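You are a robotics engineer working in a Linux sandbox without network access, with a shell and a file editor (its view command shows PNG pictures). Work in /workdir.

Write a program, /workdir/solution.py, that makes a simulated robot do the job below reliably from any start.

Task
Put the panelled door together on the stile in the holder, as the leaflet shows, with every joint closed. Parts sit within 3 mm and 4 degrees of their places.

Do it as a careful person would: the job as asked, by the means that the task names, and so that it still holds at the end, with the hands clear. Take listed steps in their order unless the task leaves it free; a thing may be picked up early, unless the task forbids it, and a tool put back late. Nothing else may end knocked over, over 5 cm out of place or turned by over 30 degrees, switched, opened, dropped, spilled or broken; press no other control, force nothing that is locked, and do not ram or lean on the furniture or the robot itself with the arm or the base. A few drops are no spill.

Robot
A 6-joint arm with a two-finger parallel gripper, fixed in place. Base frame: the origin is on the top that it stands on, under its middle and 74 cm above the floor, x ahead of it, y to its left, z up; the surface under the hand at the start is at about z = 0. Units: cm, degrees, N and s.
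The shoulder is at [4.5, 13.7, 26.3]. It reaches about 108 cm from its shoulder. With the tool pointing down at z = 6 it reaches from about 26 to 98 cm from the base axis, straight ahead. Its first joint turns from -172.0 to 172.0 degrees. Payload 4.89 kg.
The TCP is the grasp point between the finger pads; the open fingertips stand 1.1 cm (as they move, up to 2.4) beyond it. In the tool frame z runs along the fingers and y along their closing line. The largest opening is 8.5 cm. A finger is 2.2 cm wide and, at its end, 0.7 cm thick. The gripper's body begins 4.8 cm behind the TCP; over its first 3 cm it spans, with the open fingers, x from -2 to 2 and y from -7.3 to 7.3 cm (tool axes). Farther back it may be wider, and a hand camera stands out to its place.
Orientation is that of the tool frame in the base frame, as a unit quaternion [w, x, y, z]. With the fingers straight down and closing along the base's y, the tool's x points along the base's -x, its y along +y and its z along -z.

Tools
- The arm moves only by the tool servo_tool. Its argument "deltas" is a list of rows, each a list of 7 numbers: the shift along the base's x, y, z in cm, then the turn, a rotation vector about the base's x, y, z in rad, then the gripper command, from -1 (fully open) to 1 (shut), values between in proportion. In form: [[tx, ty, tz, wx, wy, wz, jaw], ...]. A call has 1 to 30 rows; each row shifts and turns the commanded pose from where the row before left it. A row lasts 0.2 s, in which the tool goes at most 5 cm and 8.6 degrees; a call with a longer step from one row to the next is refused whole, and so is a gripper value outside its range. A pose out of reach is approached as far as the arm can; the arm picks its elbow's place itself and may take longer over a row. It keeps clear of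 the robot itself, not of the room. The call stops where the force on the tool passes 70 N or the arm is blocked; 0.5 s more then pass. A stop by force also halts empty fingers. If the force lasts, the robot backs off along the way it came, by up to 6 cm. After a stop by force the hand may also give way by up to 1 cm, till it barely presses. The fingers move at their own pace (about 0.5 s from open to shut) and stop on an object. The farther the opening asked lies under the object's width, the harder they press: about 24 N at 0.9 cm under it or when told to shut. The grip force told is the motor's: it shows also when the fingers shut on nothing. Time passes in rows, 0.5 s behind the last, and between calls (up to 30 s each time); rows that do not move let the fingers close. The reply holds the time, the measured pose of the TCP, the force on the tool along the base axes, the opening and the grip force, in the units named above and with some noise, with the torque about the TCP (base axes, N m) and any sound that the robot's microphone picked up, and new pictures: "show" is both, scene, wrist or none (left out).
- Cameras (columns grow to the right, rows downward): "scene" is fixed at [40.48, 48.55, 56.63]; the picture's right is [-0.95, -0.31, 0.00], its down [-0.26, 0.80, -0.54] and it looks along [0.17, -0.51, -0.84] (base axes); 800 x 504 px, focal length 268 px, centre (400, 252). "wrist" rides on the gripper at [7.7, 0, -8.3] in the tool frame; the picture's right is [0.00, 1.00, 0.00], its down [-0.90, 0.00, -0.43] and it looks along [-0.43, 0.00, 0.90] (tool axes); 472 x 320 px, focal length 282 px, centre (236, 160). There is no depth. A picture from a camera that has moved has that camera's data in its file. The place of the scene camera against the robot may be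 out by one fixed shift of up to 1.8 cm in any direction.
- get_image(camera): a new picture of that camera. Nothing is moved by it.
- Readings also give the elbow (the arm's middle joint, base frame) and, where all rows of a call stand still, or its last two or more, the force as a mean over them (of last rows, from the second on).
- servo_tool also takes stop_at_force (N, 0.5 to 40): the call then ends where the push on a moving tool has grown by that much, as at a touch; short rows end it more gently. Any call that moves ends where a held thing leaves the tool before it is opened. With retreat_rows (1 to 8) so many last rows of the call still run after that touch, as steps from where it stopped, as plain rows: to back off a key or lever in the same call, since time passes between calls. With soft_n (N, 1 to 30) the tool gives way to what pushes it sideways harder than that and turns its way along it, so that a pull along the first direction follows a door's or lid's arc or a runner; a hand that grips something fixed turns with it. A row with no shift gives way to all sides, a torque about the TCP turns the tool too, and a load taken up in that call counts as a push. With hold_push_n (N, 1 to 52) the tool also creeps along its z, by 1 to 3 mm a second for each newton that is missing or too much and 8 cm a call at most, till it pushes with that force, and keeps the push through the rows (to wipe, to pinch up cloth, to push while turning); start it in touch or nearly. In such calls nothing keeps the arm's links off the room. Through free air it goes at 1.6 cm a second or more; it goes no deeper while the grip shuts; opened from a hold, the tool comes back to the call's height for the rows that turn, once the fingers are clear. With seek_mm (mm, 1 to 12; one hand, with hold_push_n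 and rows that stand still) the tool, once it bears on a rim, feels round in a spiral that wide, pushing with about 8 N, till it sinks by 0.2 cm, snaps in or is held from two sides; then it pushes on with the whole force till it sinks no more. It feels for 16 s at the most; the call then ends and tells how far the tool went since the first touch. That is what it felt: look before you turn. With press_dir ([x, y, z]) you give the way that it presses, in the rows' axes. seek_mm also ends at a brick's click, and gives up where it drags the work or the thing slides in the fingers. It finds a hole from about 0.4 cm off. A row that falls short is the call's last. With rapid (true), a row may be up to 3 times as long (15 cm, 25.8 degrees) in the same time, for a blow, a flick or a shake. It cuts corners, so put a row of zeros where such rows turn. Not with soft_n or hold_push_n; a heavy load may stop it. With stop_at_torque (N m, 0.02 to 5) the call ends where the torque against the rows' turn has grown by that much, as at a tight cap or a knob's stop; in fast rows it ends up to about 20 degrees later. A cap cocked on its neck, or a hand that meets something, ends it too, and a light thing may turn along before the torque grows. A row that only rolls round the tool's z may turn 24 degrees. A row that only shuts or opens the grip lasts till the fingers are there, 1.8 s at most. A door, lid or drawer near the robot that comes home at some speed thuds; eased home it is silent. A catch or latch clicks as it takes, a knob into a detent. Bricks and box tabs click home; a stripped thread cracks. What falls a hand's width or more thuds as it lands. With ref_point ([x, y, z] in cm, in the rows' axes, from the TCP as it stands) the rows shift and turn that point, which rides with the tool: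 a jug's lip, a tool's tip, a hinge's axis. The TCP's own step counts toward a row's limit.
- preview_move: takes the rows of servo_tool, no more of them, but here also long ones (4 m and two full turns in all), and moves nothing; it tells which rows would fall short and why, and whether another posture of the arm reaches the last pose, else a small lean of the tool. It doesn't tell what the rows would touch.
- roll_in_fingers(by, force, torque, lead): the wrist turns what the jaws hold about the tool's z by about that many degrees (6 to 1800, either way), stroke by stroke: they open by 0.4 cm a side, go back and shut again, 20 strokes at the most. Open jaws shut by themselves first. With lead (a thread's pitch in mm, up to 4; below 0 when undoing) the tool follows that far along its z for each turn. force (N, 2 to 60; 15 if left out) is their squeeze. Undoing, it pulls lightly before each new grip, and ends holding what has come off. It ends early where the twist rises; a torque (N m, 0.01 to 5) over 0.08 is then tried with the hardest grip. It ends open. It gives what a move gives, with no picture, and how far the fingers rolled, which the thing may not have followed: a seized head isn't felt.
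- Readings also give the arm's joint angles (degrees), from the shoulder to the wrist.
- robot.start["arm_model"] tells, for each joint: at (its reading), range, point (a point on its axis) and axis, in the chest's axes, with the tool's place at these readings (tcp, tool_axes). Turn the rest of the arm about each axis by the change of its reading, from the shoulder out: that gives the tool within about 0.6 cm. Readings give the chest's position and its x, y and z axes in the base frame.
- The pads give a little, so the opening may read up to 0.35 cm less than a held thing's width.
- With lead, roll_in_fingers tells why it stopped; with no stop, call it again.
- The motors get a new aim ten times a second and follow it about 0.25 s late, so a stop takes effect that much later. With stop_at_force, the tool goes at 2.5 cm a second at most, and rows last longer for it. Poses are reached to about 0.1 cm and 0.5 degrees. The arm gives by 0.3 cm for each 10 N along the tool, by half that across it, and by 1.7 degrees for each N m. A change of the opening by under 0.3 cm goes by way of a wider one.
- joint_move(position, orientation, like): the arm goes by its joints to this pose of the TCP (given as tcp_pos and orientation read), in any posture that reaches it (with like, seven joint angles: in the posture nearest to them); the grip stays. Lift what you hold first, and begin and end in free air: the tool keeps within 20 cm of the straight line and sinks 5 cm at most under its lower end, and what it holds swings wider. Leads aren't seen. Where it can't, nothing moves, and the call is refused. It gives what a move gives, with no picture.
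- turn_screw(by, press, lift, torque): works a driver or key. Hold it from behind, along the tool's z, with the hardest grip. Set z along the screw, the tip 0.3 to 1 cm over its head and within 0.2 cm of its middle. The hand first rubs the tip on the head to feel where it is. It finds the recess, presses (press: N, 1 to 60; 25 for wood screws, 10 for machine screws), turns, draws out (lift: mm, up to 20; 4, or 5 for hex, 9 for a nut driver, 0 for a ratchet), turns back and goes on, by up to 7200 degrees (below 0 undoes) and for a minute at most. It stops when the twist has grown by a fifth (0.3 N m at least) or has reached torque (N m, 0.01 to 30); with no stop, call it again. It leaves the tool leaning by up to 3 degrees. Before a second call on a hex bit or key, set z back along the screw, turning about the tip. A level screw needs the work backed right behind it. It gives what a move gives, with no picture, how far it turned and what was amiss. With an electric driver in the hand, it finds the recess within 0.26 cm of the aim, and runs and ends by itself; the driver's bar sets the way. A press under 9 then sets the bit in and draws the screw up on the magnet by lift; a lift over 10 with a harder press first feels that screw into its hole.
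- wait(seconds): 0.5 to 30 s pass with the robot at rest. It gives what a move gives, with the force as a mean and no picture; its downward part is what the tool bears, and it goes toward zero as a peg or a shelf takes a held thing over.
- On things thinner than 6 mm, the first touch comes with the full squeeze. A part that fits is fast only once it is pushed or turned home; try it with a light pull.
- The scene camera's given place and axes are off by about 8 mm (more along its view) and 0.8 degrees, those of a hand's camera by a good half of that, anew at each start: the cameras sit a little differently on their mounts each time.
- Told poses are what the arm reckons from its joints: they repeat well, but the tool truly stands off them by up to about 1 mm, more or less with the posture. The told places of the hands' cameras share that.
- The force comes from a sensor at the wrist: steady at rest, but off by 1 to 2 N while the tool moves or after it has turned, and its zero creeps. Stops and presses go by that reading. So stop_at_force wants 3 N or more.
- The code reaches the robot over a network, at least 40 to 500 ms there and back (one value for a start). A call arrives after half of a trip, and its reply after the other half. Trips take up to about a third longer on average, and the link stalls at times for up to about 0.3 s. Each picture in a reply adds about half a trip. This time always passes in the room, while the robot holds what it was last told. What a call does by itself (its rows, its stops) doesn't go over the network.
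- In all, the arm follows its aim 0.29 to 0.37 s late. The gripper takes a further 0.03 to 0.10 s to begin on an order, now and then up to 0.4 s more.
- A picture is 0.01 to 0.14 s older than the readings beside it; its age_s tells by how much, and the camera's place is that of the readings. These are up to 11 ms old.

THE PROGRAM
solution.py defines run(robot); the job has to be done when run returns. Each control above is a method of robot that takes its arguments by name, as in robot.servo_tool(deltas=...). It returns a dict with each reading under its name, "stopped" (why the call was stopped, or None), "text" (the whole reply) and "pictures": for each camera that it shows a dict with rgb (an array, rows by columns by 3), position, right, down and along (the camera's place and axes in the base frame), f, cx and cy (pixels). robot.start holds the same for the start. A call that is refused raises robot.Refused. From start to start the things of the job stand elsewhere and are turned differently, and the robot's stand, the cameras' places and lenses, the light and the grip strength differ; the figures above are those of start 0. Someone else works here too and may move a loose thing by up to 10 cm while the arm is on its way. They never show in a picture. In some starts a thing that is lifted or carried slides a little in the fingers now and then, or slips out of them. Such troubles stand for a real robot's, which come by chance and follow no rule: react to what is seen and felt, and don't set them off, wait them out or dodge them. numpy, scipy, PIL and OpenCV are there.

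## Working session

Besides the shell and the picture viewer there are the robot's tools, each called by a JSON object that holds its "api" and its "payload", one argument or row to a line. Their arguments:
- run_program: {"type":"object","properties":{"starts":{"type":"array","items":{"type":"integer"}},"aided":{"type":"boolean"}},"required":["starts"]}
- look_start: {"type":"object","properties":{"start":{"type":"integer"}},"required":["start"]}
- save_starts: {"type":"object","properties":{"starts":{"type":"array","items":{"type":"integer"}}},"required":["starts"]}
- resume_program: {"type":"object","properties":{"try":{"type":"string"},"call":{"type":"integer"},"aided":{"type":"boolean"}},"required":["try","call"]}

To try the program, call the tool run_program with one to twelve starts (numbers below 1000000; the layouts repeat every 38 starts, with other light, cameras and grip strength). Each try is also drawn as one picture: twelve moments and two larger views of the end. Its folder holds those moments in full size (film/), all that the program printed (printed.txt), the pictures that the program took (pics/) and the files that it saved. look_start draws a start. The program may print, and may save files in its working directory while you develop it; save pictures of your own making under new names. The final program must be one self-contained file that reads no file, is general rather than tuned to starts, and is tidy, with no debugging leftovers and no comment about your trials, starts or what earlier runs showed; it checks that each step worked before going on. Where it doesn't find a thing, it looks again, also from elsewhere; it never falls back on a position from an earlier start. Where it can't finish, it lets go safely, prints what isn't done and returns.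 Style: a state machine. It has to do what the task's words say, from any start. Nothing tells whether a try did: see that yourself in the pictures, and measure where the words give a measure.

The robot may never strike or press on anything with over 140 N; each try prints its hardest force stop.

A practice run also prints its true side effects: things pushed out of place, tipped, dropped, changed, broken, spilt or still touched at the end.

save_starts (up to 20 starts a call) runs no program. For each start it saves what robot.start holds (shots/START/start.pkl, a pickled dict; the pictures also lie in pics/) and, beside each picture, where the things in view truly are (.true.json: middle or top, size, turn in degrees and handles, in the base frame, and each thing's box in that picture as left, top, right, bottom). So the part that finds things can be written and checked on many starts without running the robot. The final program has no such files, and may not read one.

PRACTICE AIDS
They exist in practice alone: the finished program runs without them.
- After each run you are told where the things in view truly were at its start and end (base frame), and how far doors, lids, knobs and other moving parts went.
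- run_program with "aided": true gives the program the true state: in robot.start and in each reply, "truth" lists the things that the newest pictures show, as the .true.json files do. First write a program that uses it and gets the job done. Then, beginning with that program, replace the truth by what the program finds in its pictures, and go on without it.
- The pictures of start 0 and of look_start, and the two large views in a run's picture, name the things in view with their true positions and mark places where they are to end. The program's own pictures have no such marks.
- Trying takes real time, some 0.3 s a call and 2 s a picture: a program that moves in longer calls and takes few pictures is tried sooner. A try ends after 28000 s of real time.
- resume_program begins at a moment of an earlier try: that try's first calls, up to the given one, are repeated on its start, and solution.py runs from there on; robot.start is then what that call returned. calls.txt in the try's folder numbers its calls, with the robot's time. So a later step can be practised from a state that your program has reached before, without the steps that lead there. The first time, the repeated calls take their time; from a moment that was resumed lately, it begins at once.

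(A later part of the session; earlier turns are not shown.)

{"api": "run_program", "payload": {
  "starts": [105,107,108,109,112,113,114,115,116,117,118,119],
  "aided": true
}}

```text
start 105: the program ran to its end; ended at 1205 s after 593 calls; force stops 0; side effects: none; picture: runs/066_start105/film.png
truly, at the start (base frame, cm): door stile middle [19.0, 45.1, 1.0], turned -95.0 degrees; end rail middle [24.8, 67.7, 1.0], turned -91.0 degrees; end rail middle [23.4, 83.0, 1.0], turned -99.0 degrees; twin-grooved rail middle [24.4, 73.9, 1.0], turned -85.0 degrees; long walnut panel middle [34.5, 9.0, 8.6], turned -90.0 degrees; short walnut panel middle [25.5, 9.0, 8.6], turned -90.0 degrees; door stile middle [39.9, 42.5, 2.0], turned 81.0 degrees
truly, at the end (base frame, cm): door stile middle [30.0, 42.0, 19.2], turned -90.0 degrees; end rail middle [30.0, 26.5, 11.2], turned 90.0 degrees; end rail middle [30.0, 57.5, 11.2], turned -90.0 degrees; twin-grooved rail middle [30.0, 38.5, 11.2], turned 90.0 degrees; long walnut panel middle [30.0, 48.1, 11.2], turned -90.0 degrees; short walnut panel middle [30.0, 32.6, 11.2], turned -90.0 degrees; door stile middle [30.0, 42.1, 3.2], turned -90.0 degrees; leaflet middle [57.5, 64.4, 13.3], turned -91.0 degrees
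The door is together, and every joint was felt closed.

start 107: the program ran to its end; ended at 1018 s after 550 calls; force stops 0; side effects: none; picture: runs/066_start107/film.png
truly, at the start (base frame, cm): door stile middle [16.0, 50.5, 1.0], turned -80.0 degrees; end rail middle [27.2, 73.3, 1.0], turned -90.0 degrees; end rail middle [24.8, 89.0, 1.0], turned -82.0 degrees; twin-grooved rail middle [28.7, 79.5, 1.0], turned -90.0 degrees; long walnut panel middle [34.5, 14.0, 8.6], turned -90.0 degrees; short walnut panel middle [25.5, 14.0, 8.6], turned -90.0 degrees; door stile middle [30.0, 47.0, 3.2], turned -90.0 degrees
truly, at the end (base frame, cm): door stile middle [30.1, 47.1, 19.2], turned -90.0 degrees; end rail middle [30.1, 31.6, 11.2], turned 90.0 degrees; end rail middle [30.1, 62.6, 11.2], turned -90.0 degrees; twin-grooved rail middle [30.1, 43.6, 11.2], turned -90.0 degrees; long walnut panel middle [30.1, 53.1, 11.2], turned -90.0 degrees; short walnut panel middle [30.1, 37.7, 11.2], turned -90.0 degrees; door stile middle [30.1, 47.1, 3.2], turned -90.0 degrees; leaflet middle [54.7, 77.2, 13.3], turned -84.0 degrees
The door is together, and every joint was felt closed.

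start 108: the program ran to its end; ended at 1618 s after 826 calls; force stops 0; side effects: none; picture: runs/066_start108/film.png
truly, at the start (base frame, cm): door stile middle [37.5, -18.6, 1.0], turned 175.0 degrees; end rail middle [72.6, -22.7, 1.0], turned 178.0 degrees; end rail middle [91.5, -21.5, 1.0], turned 155.0 degrees; twin-grooved rail middle [80.9, -29.4, 1.0], turned 169.0 degrees; long walnut panel middle [14.0, -34.5, 8.6], turned -180.0 degrees; short walnut panel middle [14.0, -25.5, 8.6], turned -180.0 degrees; door stile middle [47.0, -30.0, 3.2], turned -180.0 degrees
truly, at the end (base frame, cm): door stile middle [47.1, -30.1, 19.2], turned -180.0 degrees; end rail middle [31.6, -30.1, 11.2], turned 0.0 degrees; end rail middle [62.6, -30.1, 11.2], turned -180.0 degrees; twin-grooved rail middle [43.6, -30.1, 11.2], turned -180.0 degrees; long walnut panel middle [53.0, -30.0, 11.2], turned -180.0 degrees; short walnut panel middle [37.7, -30.0, 11.2], turned 180.0 degrees; door stile middle [47.1, -30.0, 3.2], turned -180.0 degrees; leaflet middle [82.6, -52.8, 13.3], turned -170.0 degrees
take: the rail slipped out of the fingers
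join: the stile slipped out of the fingers
rearrange: the stile slipped out of the fingers
take: the stile slipped out of the fingers
join: the first tenon is not in the stile's groove
The door is together, and every joint was felt closed.

start 109: the program ran to its end; ended at 1341 s after 669 calls; force stops 0; side effects: none; picture: runs/066_start109/film.png
truly, at the start (base frame, cm): door stile middle [33.4, 9.6, 1.0], turned -137.0 degrees; end rail middle [67.4, 22.5, 1.0], turned -138.0 degrees; end rail middle [77.7, 37.1, 1.0], turned -115.0 degrees; twin-grooved rail middle [70.9, 30.9, 1.0], turned -142.0 degrees; long walnut panel middle [27.2, -21.6, 8.6], turned -135.0 degrees; short walnut panel middle [20.9, -15.2, 8.6], turned -135.0 degrees; door stile middle [47.4, 5.0, 3.2], turned -135.0 degrees; leaflet middle [79.5, 3.8, 13.3], turned -140.0 degrees
truly, at the end (base frame, cm): door stile middle [47.5, 4.9, 19.2], turned -135.0 degrees; end rail middle [36.5, -6.0, 11.2], turned 45.0 degrees; end rail middle [58.4, 15.9, 11.2], turned -135.0 degrees; twin-grooved rail middle [45.0, 2.5, 11.2], turned 45.0 degrees; long walnut panel middle [51.7, 9.2, 11.2], turned -135.0 degrees; short walnut panel middle [40.8, -1.7, 11.2], turned 45.0 degrees; door stile middle [47.4, 5.0, 3.2], turned -135.0 degrees; leaflet middle [79.8, 4.2, 13.3], turned -140.0 degrees
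join: the rail slipped out of the fingers
join: the short panel slipped out of the fingers
The door is together, and every joint was felt closed.

start 112: the program ran to its end; ended at 1335 s after 582 calls; force stops 0; side effects: none; picture: runs/066_start112/film.png
truly, at the start (base frame, cm): door stile middle [37.1, -8.1, 1.0], turned -35.0 degrees; end rail middle [21.0, 25.9, 1.0], turned -36.0 degrees; end rail middle [8.5, 38.7, 1.0], turned -23.0 degrees; twin-grooved rail middle [12.6, 28.7, 1.0], turned -52.0 degrees; long walnut panel middle [64.0, -15.2, 8.6], turned -45.0 degrees; short walnut panel middle [57.6, -21.5, 8.6], turned -45.0 degrees; door stile middle [37.5, 5.0, 3.2], turned -45.0 degrees; leaflet middle [38.4, 40.2, 13.3], turned -43.0 degrees
truly, at the end (base frame, cm): door stile middle [37.5, 5.0, 19.2], turned -45.0 degrees; end rail middle [48.4, -5.9, 11.2], turned 135.0 degrees; end rail middle [26.5, 16.0, 11.2], turned -45.0 degrees; twin-grooved rail middle [40.0, 2.6, 11.2], turned 135.0 degrees; long walnut panel middle [33.3, 9.3, 11.2], turned -45.0 degrees; short walnut panel middle [44.1, -1.6, 11.2], turned -45.0 degrees; door stile middle [37.5, 5.0, 3.2], turned -45.0 degrees; leaflet middle [38.4, 40.2, 13.3], turned -43.0 degrees
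join: the rail slipped out of the fingers
The door is together, and every joint was felt closed.

start 113: the program ran to its end; ended at 2085 s after 1005 calls; force stops 0; side effects: none; picture: runs/066_start113/film.png
truly, at the start (base frame, cm): door stile middle [11.1, 43.3, 1.0], turned -103.0 degrees; end rail middle [24.2, 72.4, 1.0], turned -102.0 degrees; end rail middle [14.5, 87.7, 1.0], turned -81.0 degrees; twin-grooved rail middle [24.0, 80.5, 1.0], turned -89.0 degrees; long walnut panel middle [29.5, 14.0, 8.6], turned -90.0 degrees; short walnut panel middle [20.5, 14.0, 8.6], turned -90.0 degrees; door stile middle [25.0, 47.0, 3.2], turned -90.0 degrees
truly, at the end (base frame, cm): door stile middle [25.1, 47.1, 19.2], turned -90.0 degrees; end rail middle [25.1, 31.6, 11.2], turned 90.0 degrees; end rail middle [25.1, 62.6, 11.2], turned -90.0 degrees; twin-grooved rail middle [25.1, 43.6, 11.2], turned -90.0 degrees; long walnut panel middle [25.0, 53.2, 11.2], turned -90.0 degrees; short walnut panel middle [25.0, 37.7, 11.2], turned 90.0 degrees; door stile middle [25.1, 47.1, 3.2], turned -90.0 degrees; leaflet middle [48.2, 74.3, 13.3], turned -81.0 degrees
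join: the short panel does not find its way in
join: the short panel does not find its way in
The door is together, and every joint was felt closed.

start 114: the program ran to its end; ended at 1099 s after 554 calls; force stops 0; side effects: none; picture: runs/066_start114/film.png
truly, at the start (base frame, cm): door stile middle [36.9, 22.9, 1.0], turned -151.0 degrees; end rail middle [63.3, 32.8, 1.0], turned -138.0 degrees; end rail middle [71.7, 47.9, 1.0], turned -160.0 degrees; twin-grooved rail middle [69.6, 37.1, 1.0], turned -136.0 degrees; long walnut panel middle [27.2, -14.5, 8.6], turned -135.0 degrees; short walnut panel middle [20.9, -8.1, 8.6], turned -135.0 degrees; door stile middle [47.4, 12.0, 3.2], turned -135.0 degrees; leaflet middle [79.5, 10.1, 13.3], turned -126.0 degrees
truly, at the end (base frame, cm): door stile middle [47.4, 12.0, 19.2], turned -135.0 degrees; end rail middle [36.4, 1.1, 11.2], turned 45.0 degrees; end rail middle [58.4, 23.0, 11.2], turned -135.0 degrees; twin-grooved rail middle [44.9, 9.5, 11.2], turned 45.0 degrees; long walnut panel middle [51.7, 16.3, 11.2], turned -135.0 degrees; short walnut panel middle [40.7, 5.3, 11.2], turned 45.0 degrees; door stile middle [47.4, 12.0, 3.2], turned -135.0 degrees; leaflet middle [79.5, 10.1, 13.3], turned -126.0 degrees
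The door is together, and every joint was felt closed.

start 115: the program ran to its end; ended at 1167 s after 602 calls; force stops 0; side effects: none; picture: runs/066_start115/film.png
truly, at the start (base frame, cm): door stile middle [33.1, 7.2, 1.0], turned -121.0 degrees; end rail middle [55.5, 29.7, 1.0], turned -127.0 degrees; end rail middle [79.1, 36.8, 1.0], turned -167.0 degrees; twin-grooved rail middle [73.8, 27.7, 1.0], turned -133.0 degrees; long walnut panel middle [27.2, -21.6, 8.6], turned -135.0 degrees; short walnut panel middle [20.9, -15.2, 8.6], turned -135.0 degrees; door stile middle [48.8, -4.0, 2.0], turned -132.0 degrees; leaflet middle [82.9, 4.5, 13.3], turned -139.0 degrees
truly, at the end (base frame, cm): door stile middle [47.4, 5.0, 19.2], turned -135.0 degrees; end rail middle [36.5, -6.0, 11.2], turned 45.0 degrees; end rail middle [58.4, 15.9, 11.2], turned -135.0 degrees; twin-grooved rail middle [45.0, 2.5, 11.2], turned 45.0 degrees; long walnut panel middle [51.7, 9.2, 11.2], turned -135.0 degrees; short walnut panel middle [40.8, -1.7, 11.2], turned 45.0 degrees; door stile middle [47.4, 5.0, 3.2], turned -135.0 degrees; leaflet middle [82.9, 4.5, 13.3], turned -139.0 degrees
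The door is together, and every joint was felt closed.

start 116: the program ran to its end; ended at 1125 s after 536 calls; force stops 0; side effects: none; picture: runs/066_start116/film.png
truly, at the start (base frame, cm): door stile middle [43.4, -15.8, 1.0], turned -177.0 degrees; end rail middle [72.7, -18.7, 1.0], turned -170.0 degrees; end rail middle [91.9, -26.4, 1.0], turned 143.0 degrees; twin-grooved rail middle [80.7, -24.6, 1.0], turned 177.0 degrees; long walnut panel middle [14.0, -34.5, 8.6], turned -180.0 degrees; short walnut panel middle [14.0, -25.5, 8.6], turned -180.0 degrees; door stile middle [47.0, -30.0, 3.2], turned -180.0 degrees
truly, at the end (base frame, cm): door stile middle [47.1, -30.1, 19.2], turned -180.0 degrees; end rail middle [31.6, -30.1, 11.2], turned 0.0 degrees; end rail middle [62.6, -30.1, 11.2], turned 180.0 degrees; twin-grooved rail middle [43.6, -30.1, 11.2], turned -180.0 degrees; long walnut panel middle [53.1, -30.0, 11.2], turned 180.0 degrees; short walnut panel middle [37.7, -30.1, 11.2], turned 180.0 degrees; door stile middle [47.1, -30.0, 3.2], turned 180.0 degrees; leaflet middle [74.6, -51.3, 13.3], turned 178.0 degrees
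The door is together, and every joint was felt closed.

start 117: the program ran to its end; ended at 1436 s after 657 calls; force stops 0; side effects: none; picture: runs/066_start117/film.png
truly, at the start (base frame, cm): door stile middle [44.0, -17.0, 1.0], turned -173.0 degrees; end rail middle [74.1, -28.4, 1.0], turned 179.0 degrees; end rail middle [92.0, -24.6, 1.0], turned -149.0 degrees; twin-grooved rail middle [80.6, -24.7, 1.0], turned 178.0 degrees; long walnut panel middle [14.0, -34.5, 8.6], turned 180.0 degrees; short walnut panel middle [14.0, -25.5, 8.6], turned 180.0 degrees; door stile middle [51.8, -25.1, 2.0], turned -1.0 degrees
truly, at the end (base frame, cm): door stile middle [47.0, -30.1, 19.2], turned 180.0 degrees; end rail middle [31.6, -30.0, 11.2], turned 0.0 degrees; end rail middle [62.6, -30.1, 11.2], turned 180.0 degrees; twin-grooved rail middle [43.6, -30.1, 11.2], turned 180.0 degrees; long walnut panel middle [53.1, -30.0, 11.2], turned -180.0 degrees; short walnut panel middle [37.6, -30.1, 11.2], turned 180.0 degrees; door stile middle [47.1, -30.0, 3.2], turned 180.0 degrees; leaflet middle [71.4, -51.3, 13.3], turned -180.0 degrees
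The door is together, and every joint was felt closed.

start 118: the program ran to its end; ended at 2177 s after 915 calls; force stops 0; side effects: none; picture: runs/066_start118/film.png
truly, at the start (base frame, cm): door stile middle [35.7, 19.4, 1.0], turned -153.0 degrees; end rail middle [67.2, 26.8, 1.0], turned -156.0 degrees; end rail middle [76.4, 45.6, 1.0], turned -140.0 degrees; twin-grooved rail middle [71.0, 40.9, 1.0], turned -131.0 degrees; long walnut panel middle [27.2, -14.5, 8.6], turned -135.0 degrees; short walnut panel middle [20.9, -8.1, 8.6], turned -135.0 degrees; door stile middle [47.4, 12.0, 3.2], turned -135.0 degrees; leaflet middle [82.5, 9.8, 13.3], turned -135.0 degrees
truly, at the end (base frame, cm): door stile middle [35.7, 19.4, 1.0], turned -153.0 degrees; end rail middle [36.4, 1.0, 11.2], turned 45.0 degrees; end rail middle [58.3, 23.0, 11.2], turned -135.0 degrees; twin-grooved rail middle [44.9, 9.5, 11.2], turned 45.0 degrees; long walnut panel middle [51.6, 16.3, 11.2], turned 45.0 degrees; short walnut panel middle [40.6, 5.2, 11.2], turned 45.0 degrees; door stile middle [47.3, 12.0, 3.2], turned -135.0 degrees
join: the long panel slipped out of the fingers
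press: the long panel is not in its place
practice time limit

start 119: the program ran to its end; ended at 1176 s after 600 calls; force stops 0; side effects: none; picture: runs/066_start119/film.png
truly, at the start (base frame, cm): door stile middle [37.4, 23.6, 1.0], turned -134.0 degrees; end rail middle [66.0, 29.3, 1.0], turned -147.0 degrees; end rail middle [80.6, 38.8, 1.0], turned -136.0 degrees; twin-grooved rail middle [66.3, 44.4, 1.0], turned -135.0 degrees; long walnut panel middle [27.2, -14.5, 8.6], turned -135.0 degrees; short walnut panel middle [20.9, -8.1, 8.6], turned -135.0 degrees; door stile middle [47.4, 12.0, 3.2], turned -135.0 degrees
truly, at the end (base frame, cm): door stile middle [47.4, 12.0, 19.2], turned -135.0 degrees; end rail middle [36.5, 1.0, 11.2], turned 45.0 degrees; end rail middle [58.4, 23.0, 11.2], turned -135.0 degrees; twin-grooved rail middle [45.0, 9.5, 11.2], turned 45.0 degrees; long walnut panel middle [51.7, 16.3, 11.2], turned -135.0 degrees; short walnut panel middle [40.7, 5.4, 11.2], turned 45.0 degrees; door stile middle [47.4, 12.0, 3.2], turned -135.0 degrees; leaflet middle [77.9, 5.7, 13.3], turned -139.0 degrees
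The door is together, and every joint was felt closed.
```

```bash
cd /workdir && ls && ls dev && wc -l src/*.py && cat dev/final.sh dev/b.sh dev/s.sh dev/d.sh dev/tr.sh dev/p.sh
```

```text
dev
pics
runs
shots
solution.py
src
src_bak_021
src_bak_031
src_bak_038
src_bak_040
src_bak_043
src_bak_053
src_bak_061
src_bak_064
start0
view
b.sh
base.py
build.sh
d.sh
dbg.py
dims.py
ed.py
final.sh
l.sh
list.py
mont.py
ov.py
p.sh
plans.sh
r.sh
rec.py
s.sh
show.py
slides.py
t_askew.py
t_cal.py
t_cal2.py
t_cal3.py
t_cams.py
t_close.py
t_col.py
t_dead.py
t_fake.py
t_fall.py
t_find.py
t_fit.py
t_free.py
t_go.py
t_groove.py
t_hold.py
t_mort.py
t_pan.py
t_plan.py
t_rack.py
t_rz.py
t_scene.py
t_scoop.py
t_self.py
t_self2.py
t_self3.py
t_stand.py
t_surv.py
t_wal.py
t_why.py
t_why2.py
tr.sh
truthutil.py
where.py
x_101.py
x_collect.py
x_cross.py
x_drag.py
x_drop.py
x_few.py
x_force.py
x_fore.py
x_grip.py
x_mort.py
x_pdrop.py
x_play.py
x_prev.py
x_proto.py
x_run.py
x_scoop.py
x_self.py
x_swing.py
x_thick.py
x_win.py
   144 src/a_head.py
    88 src/b_parts.py
   186 src/c_kin.py
   124 src/d_arm.py
   203 src/e_vision.py
   169 src/f_find.py
   134 src/g_bench.py
   228 src/h_hand.py
   275 src/i_survey.py
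   247 src/j_join.py
   198 src/k_rescue.py
   277 src/l_job.py
  2273 total
#!/bin/bash
# the clean build
cd /workdir; cat src/[a-y]_*.py | grep -vE '^\s*debug(_[a-z]+)?\(' | python3 -c "import sys; print(sys.stdin.read().rstrip())" > solution.py
python3 -c "import solution"; grep -n debug solution.py; wc -l solution.py
#!/bin/bash
/workdir/dev/build.sh "dev/rec.py dev/dbg.py ${1:-dev/x_run.py}"; cd /workdir; python3 -c "import solution"
#!/bin/bash
# short summary
for d in /workdir/runs/$1_start*; do echo "--- $(basename $d) $(grep -o 'g=[0-9.]*/[1-9][0-9]\.[0-9]' $d/trace.txt | head -1)"; grep -E 'TROUBLE|EVENT|== (take|relay|tip|scoop|rescue)|felt in|\] press|g probe' $d/debug.txt | sed -E 's/ off .*true/ t/; s/(== take [a-z ]*[a-z]) .*/\1/; s/end rail by the/e/; s/^\[[0-9]+\] +(felt|press|g probe)/\1/; s/felt in ([0-9]+) .*/f\1/; s/press [-0-9.]+ ([-0-9.]+) .*/p\1/; s/g probe ([-0-9.]+) .*/w/; s/== take //' | tr '\n' ' ' | cut -c1-${2:-900}; echo; done
#!/bin/bash
# d.sh run from to [regex-out]
awk -F'[][]' -v a=$2 -v b=$3 '$2>=a && $2<=b' /workdir/runs/$1/debug.txt | grep -vE "${4:-agree|\]   g 0|leaning .* 0\.[0-5]|\] panel|\] groove}" | cut -c1-${5:-150}
#!/bin/bash
# tr.sh run from to
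awk -v a=$2 -v b=$3 '$1>=a && $1<=b' /workdir/runs/$1/trace.txt | sed -E 's/ t=[0-9.]+ servo//; s/true-mine\(tool\)//; s/stopped in //; s/: the held thing left the tool/ LEFT/; s/ \[\] / /' | cut -c1-${4:-190}
#!/bin/bash
for d in /workdir/runs/$1_start*; do echo "--- $(basename $d): $(tail -1 $d/printed.txt)"; grep -E "injected|TROUBLE|== (scoop|rearrange|take|accept)|fallen .* (0\.[3-9][0-9]*|1\.0) \[" $d/debug.txt | awk '/injected|TROUBLE/{f=1} f' | sed -E 's/EVENT injected drop at.*/DROP/; s/.*slipped out.*//; s/^\[[0-9]+\] fallen .* panel . ([0-9.]+) \[(-?[0-9]+)[0-9.]*,(-?[0-9]+)[0-9.]*,([-0-9.]+)\].*/(\1 \2,\3,\4)/; s/== (take|scoop|rearrange|accept).*/\1/' | tr '\n' ' ' | cut -c1-${2:-700}; echo; done
```

```bash
cd /workdir && ls -d */066* 2>/dev/null | head -20; ls -d */ | head -30
```

```text
runs/066_start105
runs/066_start107
runs/066_start108
runs/066_start109
runs/066_start112
runs/066_start113
runs/066_start114
runs/066_start115
runs/066_start116
runs/066_start117
runs/066_start118
runs/066_start119
dev/
pics/
runs/
shots/
src/
src_bak_021/
src_bak_031/
src_bak_038/
src_bak_040/
src_bak_043/
src_bak_053/
src_bak_061/
src_bak_064/
start0/
view/
```

```bash
cd /workdir && cat src/a_head.py src/b_parts.py src/d_arm.py src/l_job.py
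```

```text
"""Puts a panelled door together on the stile in the holder.

The order is the leaflet's: stile, twin-grooved rail, end rails, panels, closing stile.
Lengths are in cm, angles in degrees and forces in N; a pose is a 4 x 4 matrix in the base frame.
"""
import collections
import contextlib
import copy
import itertools
from dataclasses import dataclass, field

import cv2
import numpy as np
from scipy.ndimage import gaussian_filter1d
from scipy.optimize import least_squares
from scipy.spatial import KDTree
from scipy.spatial.transform import Rotation


class Trouble(Exception):
    """A step did not work; the state machine decides what follows."""


# ---------------------------------------------------------------------------------------------
# Geometry
# ---------------------------------------------------------------------------------------------

EX, EY, UP = np.eye(3)


def unit(v):
    return np.asarray(v, float) / np.linalg.norm(v, axis=-1, keepdims=True)


def level(v):
    """The horizontal direction of a vector."""
    return unit([v[0], v[1], 0.0])


def heading(degrees):
    return np.array([np.cos(np.radians(degrees)), np.sin(np.radians(degrees)), 0.0])


def to_and_fro(step, count):
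    """0, +step, -step, +2 step, -2 step and so on."""
    return [0.0] + [side * step * n for n in range(1, count + 1) for side in (1, -1)]


def rotation(axis, degrees):
    """The rotation matrix (or matrices, for many angles) about an axis."""
    return Rotation.from_rotvec(np.multiply.outer(np.radians(degrees), unit(axis))).as_matrix()


def pose(axes=np.eye(3), place=(0, 0, 0)):
    result = np.eye(4)
    result[:3, :3], result[:3, 3] = axes, place
    return result


def axes_from(z, x):
    """Axes with the given z, and x as near to the given one as it can be."""
    z = unit(z)
    x = unit(x - z * np.dot(x, z))
    return np.column_stack([x, np.cross(z, x), z])


def apply(frame, points):
    return np.asarray(points, float) @ frame[:3, :3].T + frame[:3, 3]


def inverse(frame):
    return pose(frame[:3, :3].T, -frame[:3, :3].T @ frame[:3, 3])


def shifted(frame, by):
    return pose(frame[:3, :3], frame[:3, 3] + by)


def turned(frame, axis, degrees, about):
    turn = rotation(axis, degrees)
    return pose(turn @ frame[:3, :3], about + turn @ (frame[:3, 3] - about))


def stepped(frame, step):
    """A pose after a shift and a turn about its own origin, both given in the base axes; or many of each."""
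    result = np.array(frame, float)
    result[..., :3, :3] = Rotation.from_rotvec(step[..., 3:]).as_matrix() @ frame[..., :3, :3]
    result[..., :3, 3] += step[..., :3]
    return result


def step_between(start, end):
    turn = Rotation.from_matrix(end[:3, :3] @ start[:3, :3].T).as_rotvec()
    return np.r_[end[:3, 3] - start[:3, 3], turn]


def remoteness(start, end):
    """A measure of the way between two poses, in which 4 degrees count as much as 1 cm."""
    return np.linalg.norm(step_between(start, end) * [1, 1, 1, 14, 14, 14])


def upright(frame):
    """A pose's axes, turned by the least that makes one of them vertical."""
    index = np.abs(frame[2, :3]).argmax()
    tilt = np.cross(frame[:3, index] * np.sign(frame[2, index]), UP)
    return rotation(tilt + 1e-12 * EX, np.degrees(np.arcsin(np.linalg.norm(tilt)))) @ frame[:3, :3]


@dataclass
class Box:
    pose: np.ndarray
    half: np.ndarray
    padding: float = 0.0

    def placed(self, frame):
        return Box(frame @ self.pose, self.half, self.padding)

    def distance(self, points):
        """Signed distance of points from the box."""
        outside = np.abs(apply(inverse(self.pose), points)) - self.half
        return np.linalg.norm(np.maximum(outside, 0), axis=-1) + np.minimum(outside.max(-1), 0) - self.padding

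    def hides(self, points, eye):
        """Which of the lines of sight from the eye to the points pass through the box."""
        to_box = inverse(self.pose)
        start = apply(to_box, eye)
        ray = apply(to_box, points) - start
        ray = np.where(np.abs(ray) < 1e-9, 1e-9, ray)
        a, b = (-self.half - start) / ray, (self.half - start) / ray
        enter, leave = np.minimum(a, b).max(-1), np.maximum(a, b).min(-1)
        return (enter < leave) & (leave > 0) & (enter < 0.995)

    def spheres(self):
        """Rows of (x, y, z, radius) that fill the box."""
        radius = self.half.min()
        spans = [np.linspace(-h, h, 1 + int(np.ceil(h - 1e-6))) for h in self.half - radius]
        centres = apply(self.pose, list(itertools.product(*spans)))
        return np.c_[centres, np.full(len(centres), radius)]


def box(centre, half, padding=0.0):
    return Box(pose(place=centre), np.array(half, float), padding)


# ---------------------------------------------------------------------------------------------
# The parts. In a part's own frame x runs along the stiles, y through the door and z up the rails.
# ---------------------------------------------------------------------------------------------

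GROOVE_DEPTH, MIDDLE_MORTISE, END_MORTISE, PANEL_HEIGHT = 0.8, 3.5, 15.5, 13.5
EDGE = np.dtype([("point", float, 3), ("outward", float, 3), ("facing", float, 3), ("side", int)])


def outline(centre, u, v, hole=False, sides=(0, 1, 2, 3)):
    """Sample points on the sides (+u, -u, +v, -v) of a rectangle that faces along u x v.

    "outward" leads from the light side of an edge to its dark side: off a face, or into a hole.
    """
    result = []
    for side in sides:
        across, along = [(u, v), (-u, v), (v, u), (-v, u)][side]
        length = np.linalg.norm(along)
        reach = max(1 - 0.4 / length, 0.3)
        samples = np.zeros(int(np.clip(5 * length, 4, 36)), EDGE)
        samples["point"] = centre + across + np.outer(np.linspace(-reach, reach, len(samples)), along)
        samples["outward"] = unit(-across if hole else across)
        samples["facing"] = unit(np.cross(u, v))
        result.append(samples)
    return result


class Shape:
    """A rigid thing: the boxes that it fills and the edges by which it is recognised."""

    def __init__(self, name, boxes, sides):
        self.name, self.boxes = name, boxes
        self.filling = np.vstack([part.spheres() for part in boxes] or [np.zeros((0, 4))])
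        self.edges = np.concatenate(sides)
        self.edges["side"] = np.repeat(np.arange(len(sides)), [len(side) for side in sides])

    def at(self, frame):
        return [part.placed(frame) for part in self.boxes]


def rail_shape():
    sides = []
    for face in (1, -1):
        sides += outline(face * EY, 6 * UP, 2 * face * EX) + outline(2 * face * EX, face * EY, 6 * UP)
        for end in (1, -1):
            sides += outline(0.33 * face * EY + 7.2 * end * UP, 0.8 * end * UP, 1.2 * face * end * EX, sides=(0, 2, 3))
    return Shape("rail", [box([0, 0, 0], [2, 1, 6]), box([0, 0, 0], [1.2, 0.33, 8])], sides)


def stile_shape():
    sides = outline(EY, 2 * UP, 17.5 * EX) + outline(-EY, 17.5 * EX, 2 * UP)
    sides += outline(2 * UP, 17.5 * EX, EY) + outline(-2 * UP, EY, 17.5 * EX)
    sides += outline(2 * UP, 16.72 * EX, 0.36 * EY, hole=True)
    sides += outline((2 - GROOVE_DEPTH) * UP + MIDDLE_MORTISE * EX, 1.22 * EX, 0.36 * EY, hole=True, sides=(0, 1))
    return Shape("stile", [box([0, 0, 0], [17.5, 1, 2])], sides)


def panel_shape(name, half_width):
    sides = outline(6.75 * UP, half_width * EX, 0.25 * EY)
    for face in (1, -1):
        sides += outline(0.25 * face * EY + UP, 5.7 * UP, half_width * face * EX, sides=(2, 3))
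    return Shape(name, [box([0, 0, 0], [half_width, 0.2, 6.7]), box([0, 0, 0], [half_width - 2, 0.7, 4.7])], sides)


def finger_shape():
    """The dark pads of the open fingers, in the tool frame."""
    sides = []
    for side in (1, -1):
        sides += outline(np.array([0, 4.26 * side, -0.5]), 1.6 * UP, -1.1 * side * EX, True, (0, 2 + (side < 0)))
        sides += outline(np.array([0, 4.39 * side, -0.5]), 1.6 * UP, -1.1 * side * EX, True, (2 + (side > 0),))
    return Shape("fingers", [], sides)


RAIL, STILE, FINGERS = rail_shape(), stile_shape(), finger_shape()
LONG_PANEL, SHORT_PANEL = panel_shape("long panel", 8.2), panel_shape("short panel", 4.7)
PANELS = (LONG_PANEL, SHORT_PANEL)
RACK, PANEL_IN_RACK = box([0, 0, 1.6], [6, 7.5, 1.6]), 8.55
LEAFLET_PAGE = pose(rotation(EX, -27), [0, -2.9, 13.25])
LEAFLET = [Box(LEAFLET_PAGE, np.array([21.5, 1, 15.3])),
           Box(pose(rotation(EX, 12.5), [0, 6.7, 13.25]), np.array([21.5, 1, 14]))]
HOLDER_TOP, SEAT = 3.0, 3.2
HOLDER_RIM = outline(HOLDER_TOP * UP, 20 * EX, 3.6 * EY)
HOLDER = Shape("holder", [box([0, 0, 1.5], [20, 3.6, 1.5])], HOLDER_RIM)
EMPTY_HOLDER = Shape("empty holder", HOLDER.boxes,
                     HOLDER_RIM + outline(HOLDER_TOP * UP, 17.55 * EX, 1.06 * EY, hole=True))
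FILLED_HOLDER = Shape("holder with its stile", HOLDER.boxes + STILE.at(pose(place=SEAT * UP)),
                      HOLDER_RIM + outline((SEAT + 2) * UP, 16.72 * EX, 0.36 * EY, hole=True))


# ---------------------------------------------------------------------------------------------
# Moving the arm
# ---------------------------------------------------------------------------------------------

SENSOR_BACK = 14.0
FELL_SHORT = "the arm does not reach its pose"


def between(start, end, pace):
    """Poses, one a row, on the straight way from start to end."""
    step = step_between(start, end)
    count = 1 + int(max(np.linalg.norm(step[:3]) / pace, np.linalg.norm(step[3:]) / min(0.1, pace / 12)))
    return [stepped(start, step * (row + 1) / count) for row in range(count)]


def eased(count):
    """Shares of a move for so many rows, starting and ending gently."""
    speeds = np.minimum(np.minimum(np.arange(count), np.arange(count)[::-1]) + 1, 3)
    return np.cumsum(speeds) / speeds.sum()


class Arm:
    """Sends rows to the robot and keeps track of the commanded pose and the last reading."""

    def __init__(self, robot):
        self.robot = robot
        self.kinematics = Kinematics(robot.start)
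        self.reading = robot.start
        self.aim = self.tool
        self.jaw = -1.0

    @property
    def tool(self):
        return pose(Rotation.from_quat(np.roll(self.reading["orientation"], -1)).as_matrix(), self.reading["tcp_pos"])

    @property
    def joints(self):
        return np.delete(np.array(self.reading["joint angles"], float), 2)

    @property
    def gap(self):
        return self.reading["finger_gap"]

    @property
    def sensor(self):
        return apply(self.tool, -SENSOR_BACK * UP)

    @property
    def force(self):
        return np.array(self.reading.get("mean force", self.reading["wrist_force"]))

    @property
    def torque(self):
        """The torque (N cm) about the wrist's sensor, where the force reading's drift does not enter it."""
        return 100 * np.array(self.reading["moment"]) + np.cross(SENSOR_BACK * self.tool[:3, 2], self.reading["wrist_force"])

    def send(self, poses, **options):
        """Goes through the poses, one a row. Returns why the arm stopped short, or None."""
        for first in range(0, len(poses), 30):
            chunk = list(poses[first:first + 30])
            rows = [[*step_between(a, b).tolist(), self.jaw] for a, b in zip([self.aim] + chunk, chunk)]
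            try:
                self.reading = self.robot.servo_tool(deltas=rows, **options)
            except self.robot.Refused as refusal:
                raise Trouble(f"a move was refused: {refusal}") from refusal
            stopped = self.reading["stopped"] or (FELL_SHORT if "out of reach" in self.reading["text"] else None)
            self.aim = self.tool if stopped else chunk[-1]
            if stopped:
                return stopped
        return None

    def line(self, goal, pace=2.0, rest=0, **options):
        """Goes straight to a pose at so many cm a row. Returns why the arm stopped short, or None."""
        return self.send(between(self.aim, goal, pace) + [goal] * rest, **options)

    def touch(self, shift, force, pace):
        """Shifts the tool till it meets something, which it then rests against. Returns whether it did."""
        start, way = self.aim, unit(shift)
        stopped = self.line(shifted(start, shift), pace, stop_at_force=force)
        if stopped:
            self.aim = shifted(start, way * np.dot(self.tool[:3, 3] - start[:3, 3], way))
        return bool(stopped)

    def wipe(self, goal, force):
        """Goes to a pose, but for its height, while pressing down. A thing under the fingers turns with them
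        only while it slides, so a tight turn is made in strokes to and fro."""
        start, step = self.aim, step_between(self.aim, goal) * [1, 1, 0, 1, 1, 1]
        length, angle = np.linalg.norm(step.reshape(2, 3), axis=1)
        count = 1 + int(max(length / 4.5, angle / 0.13))
        back = -1.5 * (length < 2.5 * count) * level(step + 1e-6)
        for stroke in range(count):
            self.send([shifted(stepped(start, step * (stroke + share) / count), back * np.sin(np.pi * share) ** 2)
                       for share in np.arange(1, 15) / 14], hold_push_n=force, press_dir=[0, 0, -1])
            start, self.aim = (shifted(frame, (self.tool[2, 3] - frame[2, 3]) * UP) for frame in (start, self.aim))

    def follow(self, route, pace):
        """Goes through joint waypoints. Returns why the arm stopped short, or None."""
        rows = []
        for a, b in zip(route, route[1:]):
            for count in itertools.count(1 + int(np.abs(b - a).max() / (2.2 * pace))):
                tools = self.kinematics.chain(a + np.outer(np.r_[0, eased(count)], b - a))[0]
                steps = np.array([step_between(*pair) for pair in zip(tools, tools[1:])])
                if np.linalg.norm(steps.reshape(-1, 2, 3) * [[1], [34]], axis=2).max() < pace:
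                    rows.extend(tools[1:])
                    break
        stopped = self.send(between(self.aim, rows[0], pace) + rows[1:] + rows[-1:])
        self.aim = self.tool
        return stopped or (FELL_SHORT if np.abs(self.joints - route[-1]).max() > 15 else None)

    def set_gap(self, gap):
        self.jaw = float(np.clip(1 - 2 * gap / FULL_GAP, -1, 1))

    def open_to(self, gap):
        before = self.jaw
        self.set_gap(gap)
        if self.jaw != before:
            self.send([self.aim] * 4)

    def relax(self):
        """Lets the tool give way till nothing strains it."""
        self.send([self.aim] * 8, soft_n=2)
        self.aim = self.tool


# ---------------------------------------------------------------------------------------------
# The job
# ---------------------------------------------------------------------------------------------

ATTEMPTS, PATIENCE = 20, 3600  # for one part; seconds for the whole job
HOME = (-0.5, 0.28)  # how far above its place the top of a part may be felt


@dataclass
class Method:
    """How a kind of part is joined."""
    join: callable
    stroke: tuple  # from and to which height above its place it is lowered
    grasps: tuple  # the depths, leans and shifts of its grasps
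    press_at: tuple  # where along it the fingertips press it home
    regrip: tuple  # how deep it is gripped again if it stands high, and along which axis it is then worked
    aside: float = 0.0  # how far along that axis from its place the joining leaves it


@dataclass
class Step:
    """One part of the leaflet, with its place in the door's frame and the half turns that it may have there."""
    name: str
    shape: Shape
    place: tuple
    turns: str
    method: Method


STILE_LEANS = (0, 15, -15, 30, -30, 38, 45, 52)
RAIL_LEANS = (45, 37, 53, 30, 60, 22, 15, -30, -22, -15)
INTO_HOLDER = Method(Joiner.first_stile, (7, 0), ((1.75,), STILE_LEANS, (0, 2, -2, 5, -5, 8, -8)), (0, 15, -15), (1.5, EX))
INTO_MORTISE = Method(Joiner.rail, (5, 0), ((1.75,), RAIL_LEANS, (0, 2, -2)), (0,), (4, EX))
INTO_GROOVES = Method(Joiner.panel, (18, 0), ((5,), (0, 15, -15, 22, 30), (0, 1.5, -1.5)), (0,), (5, EY))
ONTO_TENONS = Method(Joiner.closing_stile, (5, 2.2), ((1.1,), STILE_LEANS, (-2.5, -5, -8, 7.5)),
                     (MIDDLE_MORTISE, END_MORTISE, -END_MORTISE), (2, EX), -0.25)
STEPS = [
    Step("first stile", STILE, (0, 0, 0), "-", INTO_HOLDER),
    Step("middle rail", RAIL, (MIDDLE_MORTISE, 0, 8), "-xyz", INTO_MORTISE),
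    Step("end rail by the short panel", RAIL, (END_MORTISE, 0, 8), "yz", INTO_MORTISE),
    Step("end rail by the long panel", RAIL, (-END_MORTISE, 0, 8), "-x", INTO_MORTISE),
    Step("long panel", LONG_PANEL, (-6, 0, 7.95), "-xyz", INTO_GROOVES),
    Step("short panel", SHORT_PANEL, (9.5, 0, 7.95), "-xyz", INTO_GROOVES),
    Step("closing stile", STILE, (0, 0, 16), "x", ONTO_TENONS),
]


class Job:
    """A state machine. Each state is a method that returns the next one; Trouble in a state leads to recover.

    find_holder -> survey -> choose -> take -> join -> press -> choose ... -> withdraw
    Parts that lie badly go from choose through rearrange, scoop or upend.
    """

    def __init__(self, robot):
        self.bench = Bench()
        self.hand = Hand(robot, self.bench)
        self.surveyor, self.rescuer = Surveyor(self.hand), Rescuer(self.hand)
        self.step, self.part, self.plan = STEPS[0], None, None
        self.aside = 0.0
        self.origins = {}
        self.checked = set()
        self.attempts = collections.Counter()

    def run(self):
        state = self.find_holder
        while state:
            debug_state(self, state)
            try:
                state = state()
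            except Trouble as trouble:
                print(f"{state.__name__}: {trouble}")
                debug("TROUBLE", trouble)
                state = None if state == self.withdraw else self.again(self.recover)
        left = [step.name for step in STEPS if step.name not in self.checked]
        print(f"Not done: {', '.join(left)}." if left else "The door is together, and every joint was felt closed.")

    def again(self, state):
        """The given state, unless the next part has taken too many attempts or the job too long."""
        self.attempts[len(self.bench.fitted)] += 1
        hopeful = self.attempts[len(self.bench.fitted)] < ATTEMPTS and self.hand.arm.reading["clock"] < PATIENCE
        return state if hopeful else self.withdraw

    @property
    def goals(self):
        bench = self.bench
        door = shifted(bench.holder @ HALF_TURN["z"], SEAT * UP) if bench.door is None else bench.door
        return [door @ pose(place=self.step.place) @ HALF_TURN[turn] for turn in self.step.turns]

    def plan_for(self, part, start=None):
        method = self.step.method
        return self.hand.plan_transfer(part, grasps_for(part, *method.grasps), self.goals, method.stroke, start)

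    def candidates(self):
        """The loose parts that are, or may be, the one for this step, each read as far as it can be."""
        step, surveyor = self.step, self.surveyor
        if step.shape is RAIL:
            twin = step.name == "middle rail"
            return [rail for rail in surveyor.read_rails() if not rail.read or rail.grooves[-1] == twin]
        if step.shape is STILE:
            stiles = [stile for stile in self.bench.loose_of(STILE) if not stile.lies_flat] or self.bench.loose_of(STILE)
            for stile in stiles:
                surveyor.read_stile(stile)
            return stiles
        surveyor.look_in_rack(*[shape for shape in PANELS if shape.name not in self.checked])
        return self.bench.loose_of(step.shape)

    def find_holder(self):
        self.surveyor.find_holder()
        self.surveyor.find_leaflet()
        return self.survey

    def survey(self):
        self.surveyor.survey(self.step.shape)
        return self.choose

    def choose(self):
        """Picks the next step of the leaflet, the part for it, and the way to get that part."""
        bench = self.bench
        self.step = next((step for step in STEPS if step.name not in self.checked), None)
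        self.part = max((part for part in bench.loose if part.askew), key=lambda part: part.place[2], default=None)
        if self.step is None:
            return self.withdraw
        if self.part:
            return self.rearrange
        if self.step.name in bench.fitted:
            return self.press
        lost = self.step.name in self.origins and bench.missing(self.step.shape)
        parts = [] if lost else self.candidates()
        if not parts:
            return self.feel_for_part
        self.part = min(parts, key=lambda part: (not part.read, np.linalg.norm(part.place)))
        if self.part.shape in PANELS and self.part.lies_flat:
            return self.scoop
        if self.step is STEPS[0] and self.part.lies_flat and self.part.read:
            return self.upend
        options = [(part, self.plan_for(part)) for part in parts if part.read or part.shape in PANELS]
        options = [(part, plan) for part, plan in options if plan]
        if not options:
            return self.rearrange
        self.part, self.plan = min(options, key=lambda option: option[1].cost)
        return self.take

    def rearrange(self):
        """Moves a part that lies askew, cannot be read or cannot be taken straight to the door."""
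        part, rescuer = self.part, self.rescuer
        if part.shape in PANELS:
            moved = rescuer.free_panel(part, self.origins.get(part.shape.name))
        elif part.shape is STILE and not part.lies_flat and (self.bench.fitted or not (part.read or part.askew)):
            moved = rescuer.relay(part, rolls=(45, -45))
        else:
            moved = rescuer.relay(part, lambda spot: not part.read or self.plan_for(part, spot))
            moved = moved or (not part.lies_flat and rescuer.relay(part, rolls=(45, -45)))
        if not (moved or rescuer.drag_clear(part)):
            raise Trouble(f"the arm cannot get at the {part.shape.name}")
        return self.again(self.survey)

    def scoop(self):
        self.plan = self.rescuer.raise_panel(self.part, self.goals, self.step.method.stroke)
        return self.join if self.plan else self.again(self.survey)

    def upend(self):
        for stile in self.bench.loose_of(STILE):
            self.part, self.plan = stile, stile.read and self.rescuer.upend(stile, self.goals, self.step.method.stroke)
            if self.plan:
                return self.take
        if not any(self.rescuer.relay(stile) for stile in self.bench.loose_of(STILE)):
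            raise Trouble("the arm cannot get at a stile")
        return self.again(self.survey)

    def feel_for_part(self):
        """A part that is nowhere to be seen may have slipped into its place."""
        step = self.step
        if step.name in self.origins:
            excess = Joiner(self.hand, self.goals[0]).press(step.shape, 0, start=step.method.stroke[0])
            if excess > HOME[0]:
                self.bench.fitted[step.name] = Part(step.shape, shifted(self.goals[0], excess * UP))
                return self.press
        raise Trouble(f"the {step.name} was not found")

    def take(self):
        """Picks the part up. A panel that has dropped back into the rack may stand high, so its top is felt first."""
        part = self.part
        if part.shape in PANELS and self.step.name in self.origins:
            part.pose = shifted(part.pose, max(Joiner(self.hand, part.pose).press(part.shape, 0, force=3), 0) * UP)
        self.origins.setdefault(self.step.name, part.pose)
        self.hand.take(part, self.plan)
        return self.join

    def join(self):
        self.step.method.join(Joiner(self.hand, self.plan.goal, self.plan.setting))
        self.bench.fitted[self.step.name] = Part(self.step.shape, shifted(self.plan.goal, UP))
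        self.aside = self.step.method.aside
        return self.press

    def press(self):
        """Presses the set part home, and feels by its height that its joints are closed."""
        bench, step, goal = self.bench, self.step, self.goals[0]
        joiner, (first, *others) = Joiner(self.hand, goal), step.method.press_at
        for attempt in range(3):
            excess = joiner.press(step.shape, first)
            debug_pose(joiner, "pressed")
            if excess < HOME[0]:
                del bench.fitted[step.name]
                raise Trouble(f"the {step.name} is not in its place")
            if excess < HOME[1] and all(HOME[0] < joiner.press(step.shape, x) < HOME[1] for x in others):
                bench.fitted[step.name].pose = goal
                return self.accept
            if attempt < 2 and excess >= HOME[1]:
                slant = joiner.slant(step.shape, others[-1], first) if attempt and others else 0
                aside, self.aside = self.aside, 0
                joiner.work_home(excess, slant, aside, *step.method.regrip)
        if step.shape is STILE:
            bench.fitted[step.name].pose = shifted(goal, excess * UP)
            return self.again(self.take_off)
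        raise Trouble(f"the {step.name} does not go home")

    def take_off(self):
        """A stile that does not go home is laid on the bench, to be read and set afresh."""
        print(f"the {self.step.name} does not go home and is taken off again")
        self.part = self.bench.fitted.pop(self.step.name)
        self.part.askew = True
        self.bench.loose.append(self.part)
        return self.rearrange

    def accept(self):
        """Ticks off a step. The first stile, as it is seen in the holder, gives the places of all other parts."""
        if self.step is STEPS[0]:
            stile = self.bench.fitted[self.step.name]
            self.surveyor.read_stile(stile)
            if not stile.read:
                raise Trouble("the stile in the holder cannot be read")
            self.bench.door = stile.pose
        self.checked.add(self.step.name)
        self.hand.tried.clear()
        return self.choose

    def put_back(self):
        """Lifts the held part clear of the door and lays it where it came from, or in the open."""
        hand, part = self.hand, self.hand.held
        hand.arm.relax()
        clear = self.goals[0][2, 3] + self.step.method.stroke[0] + 2
        hand.arm.line(shifted(hand.arm.aim, max(clear - hand.carried[2, 3], 1) * UP), pace=0.5)
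        hand.check(None)
        if part.shape in PANELS and part.shape.name in self.origins:
            slots = [self.origins[part.shape.name] @ turn for turn in HALF_TURN.values()]
            hand.lay(min(slots, key=lambda slot: remoteness(slot, part.pose) + 50 * hand.tool_for(slot)[2, 2]))
        else:
            hand.lay(next(iter(self.bench.free_spots(part, 3, 15)), part.pose) if part.askew else part.pose)

    def recover(self):
        """Frees the hand, and looks over the bench again."""
        hand, arm = self.hand, self.hand.arm
        if hand.held:
            self.put_back()
        elif arm.jaw > -1:
            arm.open_to(arm.gap + 1)
            arm.line(arm.aim @ pose(place=-6 * UP), pace=1.0)
        for name in self.origins.keys() - self.checked:
            self.bench.fitted.pop(name, None)
        return self.survey if self.bench.holder is not None else self.find_holder

    def withdraw(self):
        """Sets down whatever is still held, and takes the hand up and away."""
        hand = self.hand
        if hand.held:
            with contextlib.suppress(Trouble):
                self.put_back()
        if hand.held:
            hand.touch(-hand.carried[2, 3] * UP, 5, pace=0.3)
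            hand.release()
        hand.arm.open_to(max(hand.arm.gap + 1, 3))
        hand.arm.line(shifted(hand.arm.aim, np.clip(40 - hand.arm.aim[2, 3], 0, 15) * UP))


def run(robot):
    Job(robot).run()
```

```bash
cd /workdir && dev/s.sh 066 700 | grep -A1 -E "start(109|113|118|108)"; cat runs/066_start109/printed.txt | tail -20; ls runs/066_start109
```

```text
--- 066_start108 g=0.0/19.1
p0.04 p0.03 p0.03 [66] middle rail [78] EVENT ['stopped in row 4: the held thing left the tool'] [78] TROUBLE the rail slipped out of the fingers [91] middle rail p0.02 [135] e short panel p0.03 [177] e long panel p0.04 [227] long panel f0 f0 p0.07 [315] short panel f0 f0 p0.06 [406] closing stile [420] EVENT ['stopped in row 8: the held thing left the tool'] [420] TROUBLE the stile slipped out of the fingers [449] TROUBLE the stile slipped out of the fingers [538] closing stile [549] TROUBLE the stile slipped out of the fingers [566] closing stile f3 [660] TROUBLE the first tenon is not in the stile's groove [684] closing stile f4 f2 f0 p0.03 p0.03 p0.02 
--
--- 066_start109 g=0.0/22.8
p-0.03 p-0.01 p-0.03 [64] middle rail p-0.01 [110] e short panel [125] EVENT ['heard: thud', 'stopped in row 9: the held thing left the tool'] [125] TROUBLE the rail slipped out of the fingers [138] e short panel p-0.01 [187] e long panel p-0.04 [238] long panel f0 f0 p0.03 [326] short panel [338] EVENT ['heard: thud', 'stopped in row 22: the held thing left the tool'] [338] TROUBLE the short panel slipped out of the fingers [375] == scoop short panel [381] EVENT ['stopped in row 3: the held thing left the tool'] [415] == scoop short panel f0 f0 p0.03 [509] closing stile f5 f0 f0 p1.19 w p-0.02 p-0.03 p-0.01 
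--
--- 066_start113 g=0.0/24.5
p0.07 p0.05 p0.05 [65] middle rail p0.08 [112] e short panel p0.06 [154] e long panel p0.06 [206] long panel f0 f0 p0.11 [293] short panel f4 [478] TROUBLE the short panel does not find its way in [508] short panel p0.11 f1 [699] TROUBLE the short panel does not find its way in [728] short panel p0.12 f0 f0 p0.13 [828] closing stile f6 f0 f3 p0.06 p0.08 p0.07 
--
--- 066_start118 g=0.0/16.6
p0.01 p0.01 p0.02 [68] middle rail p0.0 [115] e short panel p0.02 [185] e long panel p0.0 [238] long panel [249] EVENT ['heard: thud', 'stopped in row 16: the held thing left the tool'] [249] TROUBLE the long panel slipped out of the fingers [317] == scoop long panel [325] EVENT ['stopped in row 4: the held thing left the tool'] [359] == scoop long panel f0 f0 p-1.58 [442] TROUBLE the long panel is not in its place [604] EVENT ['stopped in row 3: the held thing left the tool'] [606] EVENT ['stopped in row 3: the held thing left the tool'] [640] == scoop long panel [648] EVENT ['stopped in row 3: the held thing left the tool'] [682] == scoop long panel f0 f0 p0.06 [774] short panel f9 f0 
join: the rail slipped out of the fingers
join: the short panel slipped out of the fingers
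The door is together, and every joint was felt closed.
calls.txt
debug.txt
film
film.png
log.pkl
pics
printed.txt
snap.pkl
solution.py
trace.txt
```

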